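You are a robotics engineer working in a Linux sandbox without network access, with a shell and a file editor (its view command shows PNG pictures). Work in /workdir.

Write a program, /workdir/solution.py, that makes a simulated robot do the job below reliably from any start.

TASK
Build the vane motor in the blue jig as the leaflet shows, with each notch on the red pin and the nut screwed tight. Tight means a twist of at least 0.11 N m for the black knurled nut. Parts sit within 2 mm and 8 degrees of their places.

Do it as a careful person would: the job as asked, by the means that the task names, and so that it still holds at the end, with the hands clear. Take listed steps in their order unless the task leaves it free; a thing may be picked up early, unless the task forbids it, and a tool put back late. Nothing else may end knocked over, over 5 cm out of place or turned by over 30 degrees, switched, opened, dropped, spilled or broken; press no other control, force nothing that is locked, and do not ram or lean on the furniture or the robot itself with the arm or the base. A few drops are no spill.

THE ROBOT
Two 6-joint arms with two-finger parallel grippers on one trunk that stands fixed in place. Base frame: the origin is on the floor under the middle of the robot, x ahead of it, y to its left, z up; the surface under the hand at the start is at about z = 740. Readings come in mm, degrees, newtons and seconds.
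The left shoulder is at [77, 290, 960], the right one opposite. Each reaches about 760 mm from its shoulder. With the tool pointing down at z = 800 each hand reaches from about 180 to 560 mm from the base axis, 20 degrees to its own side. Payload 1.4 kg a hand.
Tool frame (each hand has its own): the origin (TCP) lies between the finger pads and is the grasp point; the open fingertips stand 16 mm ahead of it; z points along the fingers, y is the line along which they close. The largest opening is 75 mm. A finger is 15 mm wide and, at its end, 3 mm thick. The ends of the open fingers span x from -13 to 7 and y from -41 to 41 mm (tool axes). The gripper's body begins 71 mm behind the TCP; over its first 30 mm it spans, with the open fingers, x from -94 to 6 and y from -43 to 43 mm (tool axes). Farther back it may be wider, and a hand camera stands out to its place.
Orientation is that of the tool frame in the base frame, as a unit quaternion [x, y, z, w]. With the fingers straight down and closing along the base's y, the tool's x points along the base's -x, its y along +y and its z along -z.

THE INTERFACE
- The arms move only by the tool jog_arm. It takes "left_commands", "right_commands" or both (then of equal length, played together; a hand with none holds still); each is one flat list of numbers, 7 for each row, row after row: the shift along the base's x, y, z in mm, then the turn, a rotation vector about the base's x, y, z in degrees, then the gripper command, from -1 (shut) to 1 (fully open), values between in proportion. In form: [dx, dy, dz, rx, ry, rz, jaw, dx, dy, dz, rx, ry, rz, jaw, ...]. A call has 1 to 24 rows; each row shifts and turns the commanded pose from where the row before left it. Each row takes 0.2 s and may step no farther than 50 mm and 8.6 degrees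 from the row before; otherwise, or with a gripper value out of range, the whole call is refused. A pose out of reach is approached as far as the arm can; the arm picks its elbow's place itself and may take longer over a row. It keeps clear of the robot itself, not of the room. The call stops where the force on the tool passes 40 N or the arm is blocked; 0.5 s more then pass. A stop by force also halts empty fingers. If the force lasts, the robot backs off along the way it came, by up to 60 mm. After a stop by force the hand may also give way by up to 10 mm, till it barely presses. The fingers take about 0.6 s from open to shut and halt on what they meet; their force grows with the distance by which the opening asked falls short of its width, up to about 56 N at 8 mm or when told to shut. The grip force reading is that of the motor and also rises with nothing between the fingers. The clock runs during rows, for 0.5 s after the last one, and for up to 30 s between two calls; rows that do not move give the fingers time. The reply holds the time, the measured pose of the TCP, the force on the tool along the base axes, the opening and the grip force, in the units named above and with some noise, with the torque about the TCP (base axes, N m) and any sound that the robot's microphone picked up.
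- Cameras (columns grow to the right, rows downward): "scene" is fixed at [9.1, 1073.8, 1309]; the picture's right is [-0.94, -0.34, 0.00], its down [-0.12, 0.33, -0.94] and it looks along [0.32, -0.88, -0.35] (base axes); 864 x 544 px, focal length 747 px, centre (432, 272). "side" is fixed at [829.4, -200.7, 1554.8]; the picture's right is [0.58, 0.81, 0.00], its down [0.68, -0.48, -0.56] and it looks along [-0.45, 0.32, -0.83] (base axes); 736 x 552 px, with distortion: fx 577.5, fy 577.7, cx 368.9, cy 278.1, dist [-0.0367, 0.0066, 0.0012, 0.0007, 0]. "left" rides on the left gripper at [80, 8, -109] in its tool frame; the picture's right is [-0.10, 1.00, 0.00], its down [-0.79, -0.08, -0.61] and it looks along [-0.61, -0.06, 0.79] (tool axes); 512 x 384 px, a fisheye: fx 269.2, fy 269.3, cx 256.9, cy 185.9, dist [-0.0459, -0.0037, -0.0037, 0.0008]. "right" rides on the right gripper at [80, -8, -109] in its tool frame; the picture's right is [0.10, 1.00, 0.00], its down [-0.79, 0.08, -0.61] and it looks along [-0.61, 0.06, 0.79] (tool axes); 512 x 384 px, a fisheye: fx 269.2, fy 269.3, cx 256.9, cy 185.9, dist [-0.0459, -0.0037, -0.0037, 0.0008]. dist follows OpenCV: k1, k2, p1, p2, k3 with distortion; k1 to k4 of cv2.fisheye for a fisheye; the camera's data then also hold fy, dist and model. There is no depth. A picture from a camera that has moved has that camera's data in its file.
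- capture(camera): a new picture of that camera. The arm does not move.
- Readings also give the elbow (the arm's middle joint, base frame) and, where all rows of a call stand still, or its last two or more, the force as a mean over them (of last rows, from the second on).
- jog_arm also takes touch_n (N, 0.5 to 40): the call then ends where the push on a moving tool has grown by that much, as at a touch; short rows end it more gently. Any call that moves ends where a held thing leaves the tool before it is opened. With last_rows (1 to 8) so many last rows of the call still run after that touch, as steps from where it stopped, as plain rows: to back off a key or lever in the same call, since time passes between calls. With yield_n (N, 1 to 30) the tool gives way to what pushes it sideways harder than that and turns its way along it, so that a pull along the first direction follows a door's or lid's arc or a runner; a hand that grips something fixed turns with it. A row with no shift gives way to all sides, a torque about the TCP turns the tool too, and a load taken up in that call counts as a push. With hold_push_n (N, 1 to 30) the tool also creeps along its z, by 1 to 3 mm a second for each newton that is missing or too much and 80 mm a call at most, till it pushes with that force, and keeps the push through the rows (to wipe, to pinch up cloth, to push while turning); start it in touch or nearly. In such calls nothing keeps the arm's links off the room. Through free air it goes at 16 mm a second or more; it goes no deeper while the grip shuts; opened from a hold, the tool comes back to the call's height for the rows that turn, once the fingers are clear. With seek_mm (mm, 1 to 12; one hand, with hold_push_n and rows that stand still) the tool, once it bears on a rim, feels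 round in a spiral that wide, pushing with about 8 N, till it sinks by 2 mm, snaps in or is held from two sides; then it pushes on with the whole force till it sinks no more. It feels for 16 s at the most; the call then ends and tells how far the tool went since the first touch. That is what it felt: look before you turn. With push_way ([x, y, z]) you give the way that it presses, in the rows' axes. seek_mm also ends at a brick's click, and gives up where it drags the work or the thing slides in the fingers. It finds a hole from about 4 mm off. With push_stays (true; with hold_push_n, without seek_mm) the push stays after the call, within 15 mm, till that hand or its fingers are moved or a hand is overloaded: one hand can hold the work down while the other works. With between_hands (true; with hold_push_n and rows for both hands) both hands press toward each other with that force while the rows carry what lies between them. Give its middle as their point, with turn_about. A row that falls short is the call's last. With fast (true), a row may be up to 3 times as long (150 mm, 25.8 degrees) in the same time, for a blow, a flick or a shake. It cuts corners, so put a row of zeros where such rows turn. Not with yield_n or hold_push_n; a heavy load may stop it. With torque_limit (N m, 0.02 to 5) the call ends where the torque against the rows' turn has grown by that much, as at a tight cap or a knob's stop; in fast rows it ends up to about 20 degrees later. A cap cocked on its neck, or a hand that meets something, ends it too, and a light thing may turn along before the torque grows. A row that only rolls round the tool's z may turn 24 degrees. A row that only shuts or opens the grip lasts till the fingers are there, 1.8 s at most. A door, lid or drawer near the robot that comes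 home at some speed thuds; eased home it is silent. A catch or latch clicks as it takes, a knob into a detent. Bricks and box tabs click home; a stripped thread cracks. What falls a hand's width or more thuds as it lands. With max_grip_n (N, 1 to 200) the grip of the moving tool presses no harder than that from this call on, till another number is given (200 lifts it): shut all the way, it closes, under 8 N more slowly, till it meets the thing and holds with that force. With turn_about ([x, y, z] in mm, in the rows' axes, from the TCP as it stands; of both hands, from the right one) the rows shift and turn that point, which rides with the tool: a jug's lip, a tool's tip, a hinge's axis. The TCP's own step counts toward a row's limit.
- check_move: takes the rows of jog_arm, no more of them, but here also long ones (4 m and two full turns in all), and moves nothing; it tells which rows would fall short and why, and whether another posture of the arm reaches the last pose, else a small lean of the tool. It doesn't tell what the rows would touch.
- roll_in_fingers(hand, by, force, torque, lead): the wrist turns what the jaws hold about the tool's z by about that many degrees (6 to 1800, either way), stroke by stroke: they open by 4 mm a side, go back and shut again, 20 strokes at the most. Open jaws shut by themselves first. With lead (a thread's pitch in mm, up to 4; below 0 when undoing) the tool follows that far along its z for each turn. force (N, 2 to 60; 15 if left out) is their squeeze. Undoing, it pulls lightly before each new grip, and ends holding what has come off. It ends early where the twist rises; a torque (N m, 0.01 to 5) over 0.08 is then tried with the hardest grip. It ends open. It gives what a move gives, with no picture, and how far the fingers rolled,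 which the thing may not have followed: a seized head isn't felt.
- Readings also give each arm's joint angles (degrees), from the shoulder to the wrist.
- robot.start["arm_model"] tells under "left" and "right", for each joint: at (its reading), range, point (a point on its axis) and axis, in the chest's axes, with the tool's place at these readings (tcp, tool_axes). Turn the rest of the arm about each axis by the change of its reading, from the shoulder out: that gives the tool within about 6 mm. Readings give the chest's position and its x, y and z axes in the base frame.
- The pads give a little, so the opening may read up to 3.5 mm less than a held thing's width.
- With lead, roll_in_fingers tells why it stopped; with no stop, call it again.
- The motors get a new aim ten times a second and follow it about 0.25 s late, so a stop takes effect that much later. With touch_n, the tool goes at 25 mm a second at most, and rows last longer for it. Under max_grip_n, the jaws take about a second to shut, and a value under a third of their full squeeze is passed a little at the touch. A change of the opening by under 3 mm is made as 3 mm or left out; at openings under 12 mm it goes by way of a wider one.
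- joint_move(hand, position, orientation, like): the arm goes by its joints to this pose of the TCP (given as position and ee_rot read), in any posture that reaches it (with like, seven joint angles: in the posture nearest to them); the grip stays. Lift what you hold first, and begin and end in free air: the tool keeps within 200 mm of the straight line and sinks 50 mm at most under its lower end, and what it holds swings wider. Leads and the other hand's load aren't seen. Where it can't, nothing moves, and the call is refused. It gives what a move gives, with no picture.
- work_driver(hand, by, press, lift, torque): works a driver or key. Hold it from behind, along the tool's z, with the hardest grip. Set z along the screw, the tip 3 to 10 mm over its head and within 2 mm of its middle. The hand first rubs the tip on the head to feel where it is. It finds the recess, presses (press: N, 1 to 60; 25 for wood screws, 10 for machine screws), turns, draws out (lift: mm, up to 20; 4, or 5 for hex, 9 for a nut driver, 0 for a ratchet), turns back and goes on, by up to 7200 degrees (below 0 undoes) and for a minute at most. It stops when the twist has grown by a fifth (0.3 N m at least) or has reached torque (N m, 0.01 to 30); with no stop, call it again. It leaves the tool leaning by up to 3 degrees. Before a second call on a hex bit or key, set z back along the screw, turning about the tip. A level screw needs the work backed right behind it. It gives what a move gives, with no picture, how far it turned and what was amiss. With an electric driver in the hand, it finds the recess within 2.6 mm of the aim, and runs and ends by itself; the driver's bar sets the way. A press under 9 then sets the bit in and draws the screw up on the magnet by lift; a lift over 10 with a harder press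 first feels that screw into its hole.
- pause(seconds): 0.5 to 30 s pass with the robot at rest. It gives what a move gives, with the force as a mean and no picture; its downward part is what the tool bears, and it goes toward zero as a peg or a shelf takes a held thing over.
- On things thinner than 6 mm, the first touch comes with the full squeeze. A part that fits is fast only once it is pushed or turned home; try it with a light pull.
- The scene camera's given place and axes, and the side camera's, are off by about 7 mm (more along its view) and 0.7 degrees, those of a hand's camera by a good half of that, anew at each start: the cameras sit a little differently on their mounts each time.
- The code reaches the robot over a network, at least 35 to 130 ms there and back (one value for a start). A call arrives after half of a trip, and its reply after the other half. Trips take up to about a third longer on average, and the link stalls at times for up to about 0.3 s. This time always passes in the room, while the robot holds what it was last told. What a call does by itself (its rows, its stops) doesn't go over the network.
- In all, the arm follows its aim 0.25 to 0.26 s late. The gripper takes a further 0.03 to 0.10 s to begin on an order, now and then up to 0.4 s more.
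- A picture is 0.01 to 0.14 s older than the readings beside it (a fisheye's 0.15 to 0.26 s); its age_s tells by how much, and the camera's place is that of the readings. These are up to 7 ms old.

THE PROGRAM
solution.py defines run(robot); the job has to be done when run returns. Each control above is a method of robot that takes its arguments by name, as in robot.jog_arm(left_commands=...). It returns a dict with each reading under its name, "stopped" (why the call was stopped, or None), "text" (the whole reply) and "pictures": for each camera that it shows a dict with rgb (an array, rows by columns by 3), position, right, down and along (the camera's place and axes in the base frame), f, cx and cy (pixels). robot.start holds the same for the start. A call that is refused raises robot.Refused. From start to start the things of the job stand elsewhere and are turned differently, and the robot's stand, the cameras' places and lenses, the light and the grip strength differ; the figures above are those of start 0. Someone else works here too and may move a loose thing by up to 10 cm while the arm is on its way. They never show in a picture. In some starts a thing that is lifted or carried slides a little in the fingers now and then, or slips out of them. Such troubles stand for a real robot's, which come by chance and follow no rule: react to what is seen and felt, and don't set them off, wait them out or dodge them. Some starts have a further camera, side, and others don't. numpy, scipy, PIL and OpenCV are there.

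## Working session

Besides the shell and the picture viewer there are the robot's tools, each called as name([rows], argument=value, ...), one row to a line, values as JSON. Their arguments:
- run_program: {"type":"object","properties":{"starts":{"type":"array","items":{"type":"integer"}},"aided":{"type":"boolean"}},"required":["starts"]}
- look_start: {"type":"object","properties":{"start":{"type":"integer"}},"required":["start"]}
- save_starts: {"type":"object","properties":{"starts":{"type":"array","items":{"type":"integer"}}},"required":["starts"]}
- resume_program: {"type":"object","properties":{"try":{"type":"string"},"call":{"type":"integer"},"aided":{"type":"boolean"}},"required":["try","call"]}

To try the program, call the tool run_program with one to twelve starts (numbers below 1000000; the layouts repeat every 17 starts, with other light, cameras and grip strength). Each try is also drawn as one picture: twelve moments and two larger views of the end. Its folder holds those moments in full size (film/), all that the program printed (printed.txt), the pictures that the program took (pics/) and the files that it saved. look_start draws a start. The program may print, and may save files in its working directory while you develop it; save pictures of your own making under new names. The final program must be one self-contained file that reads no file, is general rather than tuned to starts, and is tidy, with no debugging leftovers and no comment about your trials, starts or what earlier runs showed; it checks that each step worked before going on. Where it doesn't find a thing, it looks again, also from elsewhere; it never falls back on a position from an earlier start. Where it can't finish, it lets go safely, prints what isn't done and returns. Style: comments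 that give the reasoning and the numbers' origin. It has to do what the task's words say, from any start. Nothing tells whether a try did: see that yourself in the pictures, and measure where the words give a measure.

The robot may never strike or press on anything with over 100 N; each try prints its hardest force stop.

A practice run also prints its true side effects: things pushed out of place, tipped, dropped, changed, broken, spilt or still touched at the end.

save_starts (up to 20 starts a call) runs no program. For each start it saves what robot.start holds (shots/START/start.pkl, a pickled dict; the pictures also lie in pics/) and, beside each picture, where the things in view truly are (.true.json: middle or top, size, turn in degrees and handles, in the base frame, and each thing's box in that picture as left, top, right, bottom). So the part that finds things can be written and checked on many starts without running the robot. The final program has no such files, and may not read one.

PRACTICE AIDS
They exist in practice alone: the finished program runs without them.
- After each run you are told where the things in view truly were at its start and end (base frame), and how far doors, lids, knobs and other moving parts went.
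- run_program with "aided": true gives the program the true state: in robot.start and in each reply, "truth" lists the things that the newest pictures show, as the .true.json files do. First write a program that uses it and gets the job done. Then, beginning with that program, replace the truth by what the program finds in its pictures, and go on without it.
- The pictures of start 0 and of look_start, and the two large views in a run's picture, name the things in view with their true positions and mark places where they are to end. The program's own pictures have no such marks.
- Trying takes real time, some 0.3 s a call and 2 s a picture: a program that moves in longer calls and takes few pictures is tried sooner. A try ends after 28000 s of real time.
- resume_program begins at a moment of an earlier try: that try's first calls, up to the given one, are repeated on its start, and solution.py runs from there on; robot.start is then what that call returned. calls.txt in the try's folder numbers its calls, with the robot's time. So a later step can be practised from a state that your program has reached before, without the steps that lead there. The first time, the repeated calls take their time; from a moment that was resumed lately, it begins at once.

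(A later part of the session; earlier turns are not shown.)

View /workdir/pics/f.png

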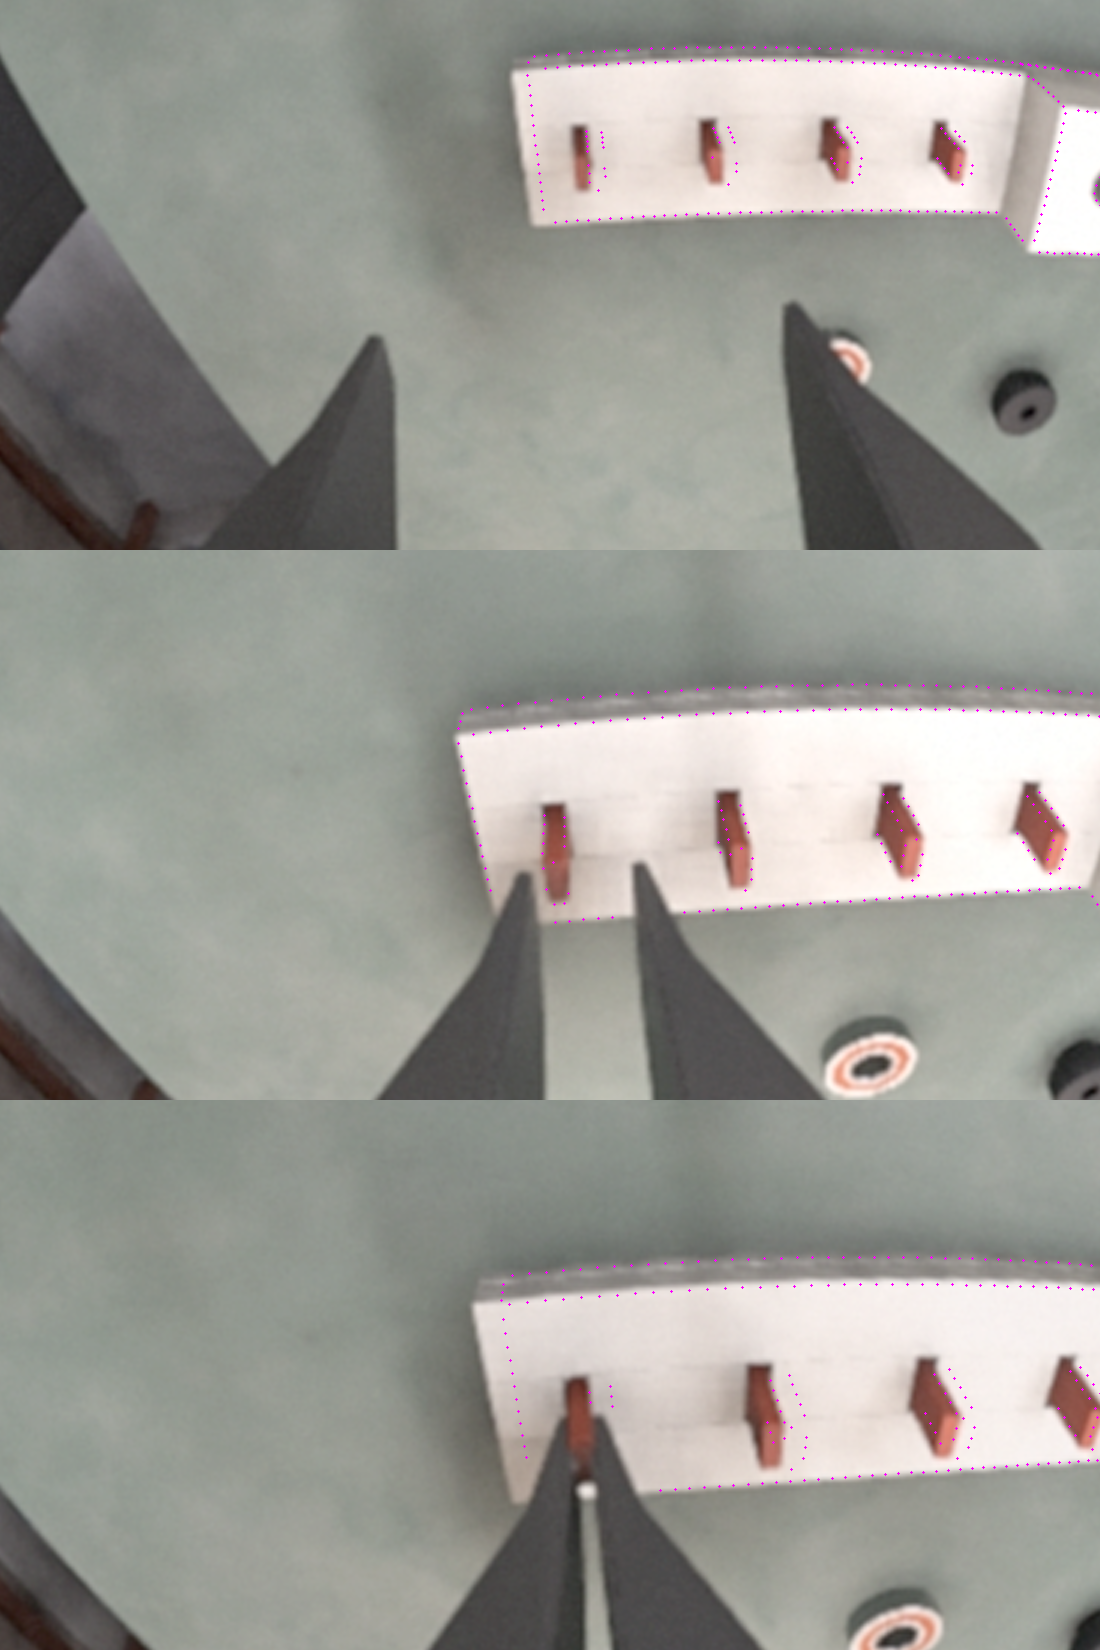

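```bash
cd /workdir && wc -l src/*.py && cat src/a_geometry.py
```

```text
  309 src/a_geometry.py
  173 src/b_vision.py
  283 src/c_arm.py
  176 src/d_bench.py
  113 src/e_plan.py
  217 src/f_survey.py
  309 src/g_job.py
 1580 total
"""Builds the vane motor in the blue jig, part by part, as the leaflet shows.

The arms are soft and their readings are degrees off, while the parts fit
within half a millimetre. So every thing is located by fitting the edges of its
model to the hand cameras' pictures, each arm is calibrated on the fixed jig,
and the last tenths of a millimetre are left to light contact.

Lengths are in mm. Poses are 4 x 4 matrices. Angles are in radians, except for
yaws, leans and the constants, which are in degrees.
"""
import itertools

import cv2
import numpy as np
from scipy.spatial.transform import Rotation

TABLE = 740.0  # height of the bench top, as the task gives it
UP = np.array([0.0, 0.0, 1.0])


class Trouble(Exception):
    """A step did not work; the text says what was seen or felt."""


# ---------------------------------------------------------------- poses
# Most of these also take whole arrays of poses, so that many grips can be judged at once.

CROSS = np.cross(np.eye(3)[:, None], np.eye(3))


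def skew(vector):
    return np.einsum('ijk,...j->...ik', CROSS, vector)


def rotation(vector):
    turn, angle = skew(vector), np.linalg.norm(vector, axis=-1)[..., None, None] / np.pi
    return np.eye(3) + np.sinc(angle) * turn + np.sinc(angle / 2) ** 2 / 2 * turn @ turn


def rotation_vector(matrix):
    sine = np.einsum('ijk,...kj->...i', CROSS, matrix) / 2
    angle = np.arctan2(np.linalg.norm(sine, axis=-1), (np.einsum('...ii', matrix) - 1) / 2)
    return sine / np.sinc(angle / np.pi)[..., None]


def squared(axes):
    """The rotation whose columns are nearest to three rounded axes."""
    left, _, right = np.linalg.svd(np.transpose(axes))
    return left @ right


def pose(position=(0, 0, 0), axes=np.eye(3)):
    result = np.zeros(np.broadcast_shapes(np.shape(position)[:-1], axes.shape[:-2]) + (4, 4))
    result[..., :3, :3], result[..., :3, 3], result[..., 3, 3] = axes, position, 1
    return result


def upright(x, y, z, yaw=0.0):
    return pose((x, y, z), rotation(UP * np.radians(yaw)))


def inverse(frame):
    return np.linalg.inv(frame)


def carry(frame, points):
    return np.asarray(points) @ frame[:3, :3].T + frame[:3, 3]


def moved(frame, twist):
    """The frame shifted by twist[:3] and turned about its origin by twist[3:]."""
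    return pose(frame[..., :3, 3] + twist[..., :3], rotation(twist[..., 3:]) @ frame[..., :3, :3])


def raised(frame, height):
    return pose(UP * height) @ frame


def gap(start, end):
    """The twist that moves one frame onto another."""
    turn = end[..., :3, :3] @ start[..., :3, :3].swapaxes(-1, -2)
    return np.concatenate([end[..., :3, 3] - start[..., :3, 3], rotation_vector(turn)], -1)


def lever(offset):
    """Turns a twist about one point into the twist about a point that lies at this offset."""
    result = np.eye(6)
    result[:3, 3:] = -skew(offset)
    return result


def yaw_of(frame):
    return np.degrees(np.arctan2(frame[..., 1, 0] - frame[..., 0, 1], frame[..., 0, 0] + frame[..., 1, 1]))


def tilt_of(frame):
    return np.degrees(np.arccos(np.clip(frame[2, 2], -1, 1)))


def wrapped(degrees, period=360):
    return (degrees + period / 2) % period - period / 2


def ramp(value, low, high):
    """0 at low and beyond, 1 at high and beyond."""
    return np.clip((value - low) / (high - low), 0, 1)


def apart(first, second):
    """Level distance between two frames."""
    return np.linalg.norm(first[:2, 3] - second[:2, 3])


def tool_axes(yaw, lean):
    """Fingers down with their wide side toward yaw, the tips swung forward by lean."""
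    return rotation(UP * np.radians(yaw)) @ rotation([0, np.pi - np.radians(lean), 0])


def heading(tool):
    """The yaw that tool_axes was given."""
    return yaw_of(tool * [-1, 1, -1, 1])


def spread(shift, turn):
    """Six standard deviations of a pose, from millimetres and degrees."""
    return np.r_[np.ones(3) * shift, np.ones(3) * np.radians(turn)]


# ---------------------------------------------------------------- models of the things

SPACING = 1.6  # between samples on an edge: 3 pixels at the fingertips


class Prism:
    """An upright column, round (size is a radius) or square-cornered (two sides)."""

    def __init__(self, size, foot, top, at=(0, 0), mode='add'):
        self.round = np.isscalar(size)
        self.half = size if self.round else np.array(size) / 2
        self.foot, self.top, self.at, self.mode = foot, top, np.array(at, float), mode

    def holds(self, points):
        x, y, z = points[:, 0] - self.at[0], points[:, 1] - self.at[1], points[:, 2]
        if self.round:
            within = x * x + y * y < self.half ** 2
        else:
            within = (np.abs(x) < self.half[0]) & (np.abs(y) < self.half[1])
        return within & (z > self.foot) & (z < self.top)

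    def levels(self):
        """Heights at which upright edges are sampled; too short ones are left out."""
        count = int((self.top - self.foot) / SPACING)
        return np.linspace(self.foot, self.top, count + 2)[1:-1] if count > 2 else []

    def edges(self):
        """Rows of a point and the normals of the two faces that meet in it."""
        if self.round:
            angles = np.linspace(0, 2 * np.pi, int(2 * np.pi * self.half / SPACING) + 4, False)
            rim = [(self.half * n, n) for n in np.c_[np.cos(angles), np.sin(angles)]]
        else:
            rim = [(self.half * (side * n + along * n[::-1]), side * n)
                   for n in np.eye(2) for side in (1, -1)
                   for along in np.linspace(-1, 1, int(2 * self.half @ n[::-1] / SPACING) + 3)[1:-1]]
        rows = [[*(xy + self.at), z, *n, 0, *UP] for z in (self.foot, self.top) for xy, n in rim]
        if not self.round:
            rows += [[*(self.half * [x, y] + self.at), z, 1, 0, 0, 0, 1, 0]
                     for x in (1, -1) for y in (1, -1) for z in self.levels()]
        return np.array(rows)


class Shape:
    """A thing made of prisms, with its foot at z = 0 and any notch toward +x."""

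    def __init__(self, name, *prisms):
        self.name, self.prisms = name, prisms
        rows = [prism.edges() for prism in prisms]
        source = np.repeat(np.arange(len(rows)), [len(row) for row in rows])
        points, first, second = np.split(np.concatenate(rows), 3, axis=1)
        self.low, self.high = points.min(0) - 0.1, points.max(0) + 0.1
        # A real edge has matter in one or three of the four quarters round it.
        quarters = sum(self.holds(points + 0.05 * (a * first + b * second)).astype(int)
                       for a in (1, -1) for b in (1, -1))
        painted = np.array([p.mode == 'paint' for p in prisms])[source] & (quarters == 2)
        real = (quarters % 2 == 1) | (painted & ~self.holds(points + 0.05 * UP))
        self.points, self.tangents = points[real], np.cross(second, first)[real]
        self.source = source[real]
        self.radius = np.linalg.norm(self.points[:, :2], axis=1).max()
        # The outline is what shows from straight above, and so from most sides.
        self.outline = (self.tangents[:, 2] == 0) & (self.points[:, 2] > 1)
        for way in ([0.1, 0, 1], [-0.1, 0, 1], [0, 0.1, 1], [0, -0.1, 1]):
            self.outline &= ~self.hides(self.points, 1e4 * np.array(way))

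    def holds(self, points):
        result = ((points > self.low) & (points < self.high)).all(-1)
        near, solid = points[result], np.zeros(result.sum(), bool)
        for prism in self.prisms:
            if prism.mode != 'paint':
                solid[prism.holds(near)] = prism.mode == 'add'
        result[result] = solid
        return result

    def covers(self, points, margin=0.0):
        """Which points lie under or over the shape, or within the margin of that."""
        xy, result = points[..., :2], False
        for prism in self.prisms:
            if prism.mode == 'add' and prism.round:
                result |= np.linalg.norm(xy - prism.at, axis=-1) < prism.half + margin
            elif prism.mode == 'add':
                result |= (np.abs(xy - prism.at) < prism.half + margin).all(-1)
        return result

    def hides(self, points, eye):
        """Which points (in this shape's frame) it hides from the eye."""
        rays = eye - points
        rays /= np.linalg.norm(rays, axis=1)[:, None]
        steps = np.r_[0.3, 1, np.arange(2, 110, 1.7)]
        return self.holds(points[:, None] + rays[:, None] * steps[:, None]).any(1)

    def seen_from(self, eye):
        """Points, tangents and prism numbers of the edges and silhouettes in view."""
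        rows = [np.c_[self.points, self.tangents, self.source]]
        for number, prism in enumerate(self.prisms):
            if prism.round and prism.mode == 'add':
                way = eye[:2] - prism.at
                opening = np.arccos(min(1, prism.half / np.linalg.norm(way)))
                for angle in np.arctan2(way[1], way[0]) + np.array([opening, -opening]):
                    xy = prism.at + prism.half * np.array([np.cos(angle), np.sin(angle)])
                    rows += [[[*xy, z, *UP, number]] for z in prism.levels()]
        rows = np.concatenate(rows)
        rows = rows[~self.hides(rows[:, :3], eye)]
        return rows[:, :3], rows[:, 3:6], rows[:, 6]


# The sizes were measured by fitting these models to pictures from many sides.
RED_PIN = (27.74, 0)
JIG = Shape(
    'jig', Prism((89, 89), 0, 5.7), Prism((133, 23), 0, 4.7),
    Prism(4.15, 4.7, 7.4, (57, 0)), Prism(4.15, 4.7, 7.4, (-57, 0)), Prism(39.7, 5.7, 23.7),
    Prism(15.6, 19.5, 23.7, mode='cut'), Prism((9.5, 9.5), 8, 19.5, mode='cut'),
    Prism(2.3, 23.7, 64, RED_PIN),
    Prism(2.42, 23.7, 64, (-24.26, 20.55)), Prism(2.42, 23.7, 64, (-24.26, -20.55)))
BEARING = Shape('bearing', Prism(14, 0, 8), Prism(6.5, 0, 8, mode='cut'),
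                Prism(11.8, 0, 8, mode='paint'), Prism(8.4, 0, 8, mode='paint'))
LOWER_PLATE = Shape('lower plate', Prism(29, 0, 10), Prism(7, 0, 10, mode='cut'),
                    Prism((8, 6.1), 0, 10, (28.6, 0), 'cut'))
UPPER_PLATE = Shape('upper plate', *LOWER_PLATE.prisms, Prism(15.6, 6, 10, mode='cut'))
CYLINDER = Shape('cylinder', Prism(29, 0, 24), Prism(22.4, 0, 24, (-2, 0), 'cut'),
                 Prism((8, 6.1), 0, 24, (28.6, 0), 'cut'))
ROTOR = Shape(
    'rotor', Prism(19.7, 26.2, 49.5),
    *(Prism((14, 4.8), 26.2, 49.5, (x, 0), 'cut') for x in (16.2, -16.2)),
    *(Prism((4.8, 14), 26.2, 49.5, (0, y), 'cut') for y in (16.2, -16.2)),
    Prism(5.9, 49.5, 62.5), Prism(3.8, 62.5, 76), Prism(5.9, 12, 26.2), Prism((8, 8), 0, 12))
VANE = Shape('vane', Prism((10, 4), 0, 23))
NUT = Shape('nut', Prism(13.4, 5.5, 16), Prism(11.1, 0, 5.5), Prism(3.7, 0, 16, mode='cut'))
HOLDER = Shape('holder', Prism((192, 48), 0, 10.7), Prism((48, 48), 0, 32.7, (72, 0)),
               Prism(6.5, 10, 32.7, (72, 0), 'cut'))
VANE_SLOTS = (-80, -46, -12, 22)  # along the holder; each vane stands across it, 4 mm over its foot


class Thing:
    """A shape and where it is believed to be; for a vane in the holder, also its slot."""

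    def __init__(self, shape, frame, slot=None):
        self.shape, self.frame, self.slot = shape, frame, slot


TIPS = np.array([[7, 0, 16], [-6, 0, 16]])  # the ends of the fingertips' edge, in the tool frame


class Fingers:
    """The gripper at one opening, in the tool frame, as measured in its own pictures."""

    DEPTHS = [-16, 0, 8, 12, 20, 35, 52]                 # behind the TCP
    THICK = [2.8, 5.6, 6.9, 7.7, 11.05, 17.2, 24.5]
    BACK = [-6, -21, -29, -33, -41, -60, -96]            # the wide side's edge
    FRONT = 7                                            # the flat side, toward the camera

    def __init__(self, opening):
        self.half = opening / 2

    def corners(self, side):
        return np.array([[x, side * (self.half + y), -depth]
                         for depth, thick, back in zip(self.DEPTHS, self.THICK, self.BACK)
                         for x, y in ((self.FRONT, 0), (self.FRONT, thick), (back, 0))])

    def clearance(self, points):
        """About how far the nearest of the points is from fingers, body and camera."""
        x, y, depth = points[..., 0], np.abs(points[..., 1]) - self.half, -points[..., 2]
        finger = np.max([x - self.FRONT, 0.7 * (np.interp(depth, self.DEPTHS, self.BACK) - x),
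                         -y, y - np.interp(depth, self.DEPTHS, self.THICK), -16 - depth], axis=0)
        body = np.max([50 - depth, x - 10, -98 - x, y + self.half - 65], axis=0)
        camera = (np.abs((points - [87, 0, -118]) @ rotation([0, -0.66, 0])) - [24, 26, 14]).max(-1)
        return np.min([finger, body, camera], axis=(0, -1))

    def seen_from(self, eye):
        """The silhouettes: the flat side's outer edge, the inner face's far edge, the tip."""
        rows = []
        for side in (1, -1):
            outer = np.arange(-14.5, 42, 1.5)
            outer = np.c_[0 * outer + self.FRONT,
                          side * (self.half + np.interp(outer, self.DEPTHS, self.THICK)), -outer]
            inner = np.linspace([-12, side * (self.half + 0.7), 11], [-40, side * (self.half + 0.7), -30], 25)
            tip = np.linspace([7, side * (self.half + 1.2), 16], [7, side * (self.half + 1.8), 16], 8)
            rows += [np.c_[line, np.gradient(line, axis=0)] for line in (outer, inner, tip)]
        rows = np.concatenate(rows)
        return rows[:, :3], rows[:, 3:] / np.linalg.norm(rows[:, 3:], axis=1)[:, None], 0 * rows[:, 0]
```

```bash
cd /workdir && cat src/b_vision.py
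```

```text
# ---------------------------------------------------------------- pictures

def sample(image, pixels, kind=cv2.INTER_LINEAR):
    """The image at a two-dimensional array of pixel positions; zero outside it."""
    return cv2.remap(image, pixels.astype(np.float32), None, kind)


def edge_field(image, blur):
    """Per pixel the cosine and sine of twice the gradient's angle, faded where it is weak."""
    smooth = cv2.GaussianBlur(image, (0, 0), blur)
    dx, dy = (cv2.Sobel(smooth, cv2.CV_32F, *order, scale=1 / 8) for order in ((1, 0), (0, 1)))
    xx, yy, xy = (dx * dx).sum(2), (dy * dy).sum(2), (dx * dy).sum(2)
    return np.dstack([xx - yy, 2 * xy]) / (xx + yy + 12)[..., None]


class Picture:
    """One picture of a hand camera. Its place follows the arm's newest calibration."""

    def __init__(self, arm, data):
        self.arm, self.lens = arm, data
        self.rgb = data['rgb'].astype(np.float32)
        self.joints = arm.joints
        self.fingers = Fingers(arm.opening)
        self.edges = edge_field(self.rgb, 0.9)
        self.free = self.free_part()
        self.locate()

    def locate(self):
        self.tool = self.arm.truly(self.joints)
        self.camera = self.tool @ self.arm.eye()

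    def free_part(self):
        """1 where neither the gripper (all rows from 268 on) nor the lens's rim shows."""
        rows, columns = np.indices(self.rgb.shape[:2])
        hidden = (rows > 268) | (np.hypot(columns - self.lens['cx'], rows - self.lens['cy']) > 262)
        hidden = hidden.astype(np.uint8)
        for side in (1, -1):
            corners = self.through_lens(carry(inverse(self.arm.eye()), self.fingers.corners(side)))
            for k in range(0, len(corners) - 3, 3):
                cv2.fillConvexPoly(hidden, cv2.convexHull(np.int32(corners[k:k + 6].round())), 1)
        hidden[[0, -1]] = hidden[:, [0, -1]] = 1
        return 1 - cv2.dilate(hidden, np.ones((5, 5))).astype(np.float32)

    def through_lens(self, points):
        radius = np.hypot(points[..., 0], points[..., 1]) + 1e-9
        angle = np.minimum(np.arctan2(radius, points[..., 2]), 1.4)
        scale = angle * np.polyval([*self.lens['dist'][::-1], 1], angle * angle) / radius
        return np.stack([self.lens['f'] * scale * points[..., 0] + self.lens['cx'],
                         self.lens['fy'] * scale * points[..., 1] + self.lens['cy']], -1)

    def project(self, points):
        return self.through_lens(carry(inverse(self.camera), points))

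    def shows(self, points):
        return sample(self.free, self.project(points)[None])[0] > 0.9

    def colours(self, points):
        return sample(self.rgb, self.project(points)[None])[0]

    def across(self, points, tangents):
        """Pixels of edge points, the edges' normals there, and the pixels per mm along them."""
        pixels = self.project(points)
        along = (self.project(points + 0.01 * tangents) - pixels) / 0.01
        length = np.linalg.norm(along, axis=1) + 1e-9
        return pixels, along[:, ::-1] * [1, -1] / length[:, None], length

    def nearest_edges(self, pixels, normals, reach):
        """How far along each normal the likeliest edge lies, and how strong it is."""
        steps = np.arange(-reach - 1, reach + 1.01, 0.5)
        line = pixels[:, None] + normals[:, None] * steps[:, None]
        profile = sum(sample(self.rgb, line + k * normals[:, None, ::-1] * [1, -1], cv2.INTER_CUBIC)
                      for k in (-1, 0, 1)) / 3
        change = (profile[:, 3:] - profile[:, :-3]) / 1.5
        slope = np.linalg.norm(change, axis=2)
        before, peak, after = slope[:, :-2], slope[:, 1:-1], slope[:, 2:]
        strength = np.where((peak > before) & (peak >= after) & (peak > 3.5), peak, 0)
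        offset = steps[1:-4] + 0.75 + np.clip(
            0.25 * (before - after) / np.minimum(before - 2 * peak + after, -1e-6), -0.5, 0.5)
        # The lens spreads the brighter side over the darker one by up to a quarter pixel.
        offset += 0.17 * np.sign(change.sum(2))[:, 1:-1] * np.minimum(strength / 40, 1.5)
        merit = strength / (strength + 10) * np.exp(-0.5 * (offset / (0.6 * reach)) ** 2)
        best = np.arange(len(pixels)), merit.argmax(1)
        return offset[best], strength[best]


def usable_edges(shape, frame, picture, blockers):
    """The shape's edge samples that nothing hides and no neighbouring edge blurs."""
    eye = picture.camera[:3, 3]
    points, tangents, source = shape.seen_from(carry(inverse(frame), eye))
    world = carry(frame, points)
    good = picture.shows(world) | isinstance(shape, Fingers)
    for thing in blockers:
        if good.any():
            local = inverse(thing.frame)
            good[good] = ~thing.shape.hides(carry(local, world[good]), carry(local, eye))
    pixels, normals, length = picture.across(world[good], tangents[good] @ frame[:3, :3].T)
    aside = np.abs(normals @ pixels.T - (normals * pixels).sum(1)[:, None])
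    close = np.linalg.norm(pixels[:, None] - pixels, axis=2) ** 2 - aside ** 2 < 1.6 ** 2
    blurred = (close & (aside > 0.7) & (aside < 2.8)).any(1)
    # From afar that leaves too little of a bearing, but its rings blur alike on all sides.
    good[good] = ~(blurred & (blurred.sum() < 0.6 * len(blurred))) & (length > 0.3)
    return points[good], tangents[good], source[good]


class Fit:
    """Pulls a shape from a guessed pose onto the edges in some pictures.

    doubt holds the guess's six standard deviations along the given axes. The
    results are frame, information (of the pictures alone, for one pixel of
    noise), count of samples, and support, the share of them that found an edge.
    """

    def __init__(self, shape, guess, pictures, doubt, axes=np.eye(3), blockers=(), reach=4):
        turn = np.kron(np.eye(2), axes)
        prior = turn @ np.diag(1 / doubt ** 2) @ turn.T
        self.frame = guess
        for number, pixels in enumerate((reach, reach, 3, 2, 2)):
            if number % 2 == 0:
                edges = [usable_edges(shape, self.frame, p, blockers) for p in pictures]
            rows = [self.measure(p, *e, pixels) for p, e in zip(pictures, edges) if len(e[0])]
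            rows = np.concatenate(rows) if rows else np.zeros((0, 9))
            slopes, offset, strength, self.source = rows[:, :6], *rows[:, 6:].T
            twist = np.zeros(6)
            for width in (0.5 * pixels, 0.3 * pixels, 0.2 * pixels):
                weight = strength / (strength + 15) / (1 + ((offset - slopes @ twist) / width) ** 2)
                self.information = slopes.T * weight @ slopes
                twist = np.linalg.solve(self.information + prior,
                                        slopes.T @ (weight * offset) + prior @ gap(self.frame, guess))
            self.frame = moved(self.frame, twist)
        self.found = (strength > 0) & (np.abs(offset - slopes @ twist) < 0.8)
        self.count = len(rows)
        self.support = self.found.sum() / (self.count + 5)

    def measure(self, picture, points, tangents, source, reach):
        world = carry(self.frame, points)
        pixels, normals, _ = picture.across(world, tangents @ self.frame[:3, :3].T)
        slopes = np.stack([((picture.project(world + 0.01 * way) - pixels) * normals).sum(1) / 0.01
                           for way in np.eye(3)], 1)
        return np.column_stack([slopes, np.cross(world - self.frame[:3, 3], slopes),
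                                *picture.nearest_edges(pixels, normals, reach), source])

    def support_of(self, prism):
        own = self.source == prism
        return self.found[own].sum() / (own.sum() + 3)


def best_fit(shape, guesses, picture, doubt, **options):
    """Edges lie a few pixels apart, so a fit may catch on the wrong one; several starts cure that."""
    return max((Fit(shape, guess, [picture], doubt, **options) for guess in guesses),
               key=lambda fit: fit.support)


def search(shape, guess, pictures, span, step, yaws=(0,), most=120):
    """Poses round the guess, one for each yaw, the best match of the outline first."""
    line = np.linspace(-span, span, 2 * int(span / step) + 1)
    shifts = np.stack(np.meshgrid(line, line, [0]), -1).reshape(-1, 3)
    chosen = np.flatnonzero(shape.outline)[::shape.outline.sum() // most + 1]
    results = []
    for yaw in yaws:
        frame = guess @ upright(0, 0, 0, yaw)
        points = carry(frame, shape.points[chosen])
        match, count = 0, len(chosen) / 4  # a glimpse of a few samples is not a match
        for picture in pictures:
            x, y = picture.across(points, shape.tangents[chosen] @ frame[:3, :3].T)[1].T
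            pixels = picture.project(points + shifts[:, None])
            free = sample(picture.free, pixels)
            agreement = (sample(picture.edges, pixels) * np.c_[x * x - y * y, 2 * x * y]).sum(2)
            match, count = match + (agreement * free).sum(1), count + free.sum(1)
        score = match / count
        results.append((score.max(), pose(shifts[score.argmax()]) @ frame))
    return [frame for _, frame in sorted(results, key=lambda result: -result[0])]
```

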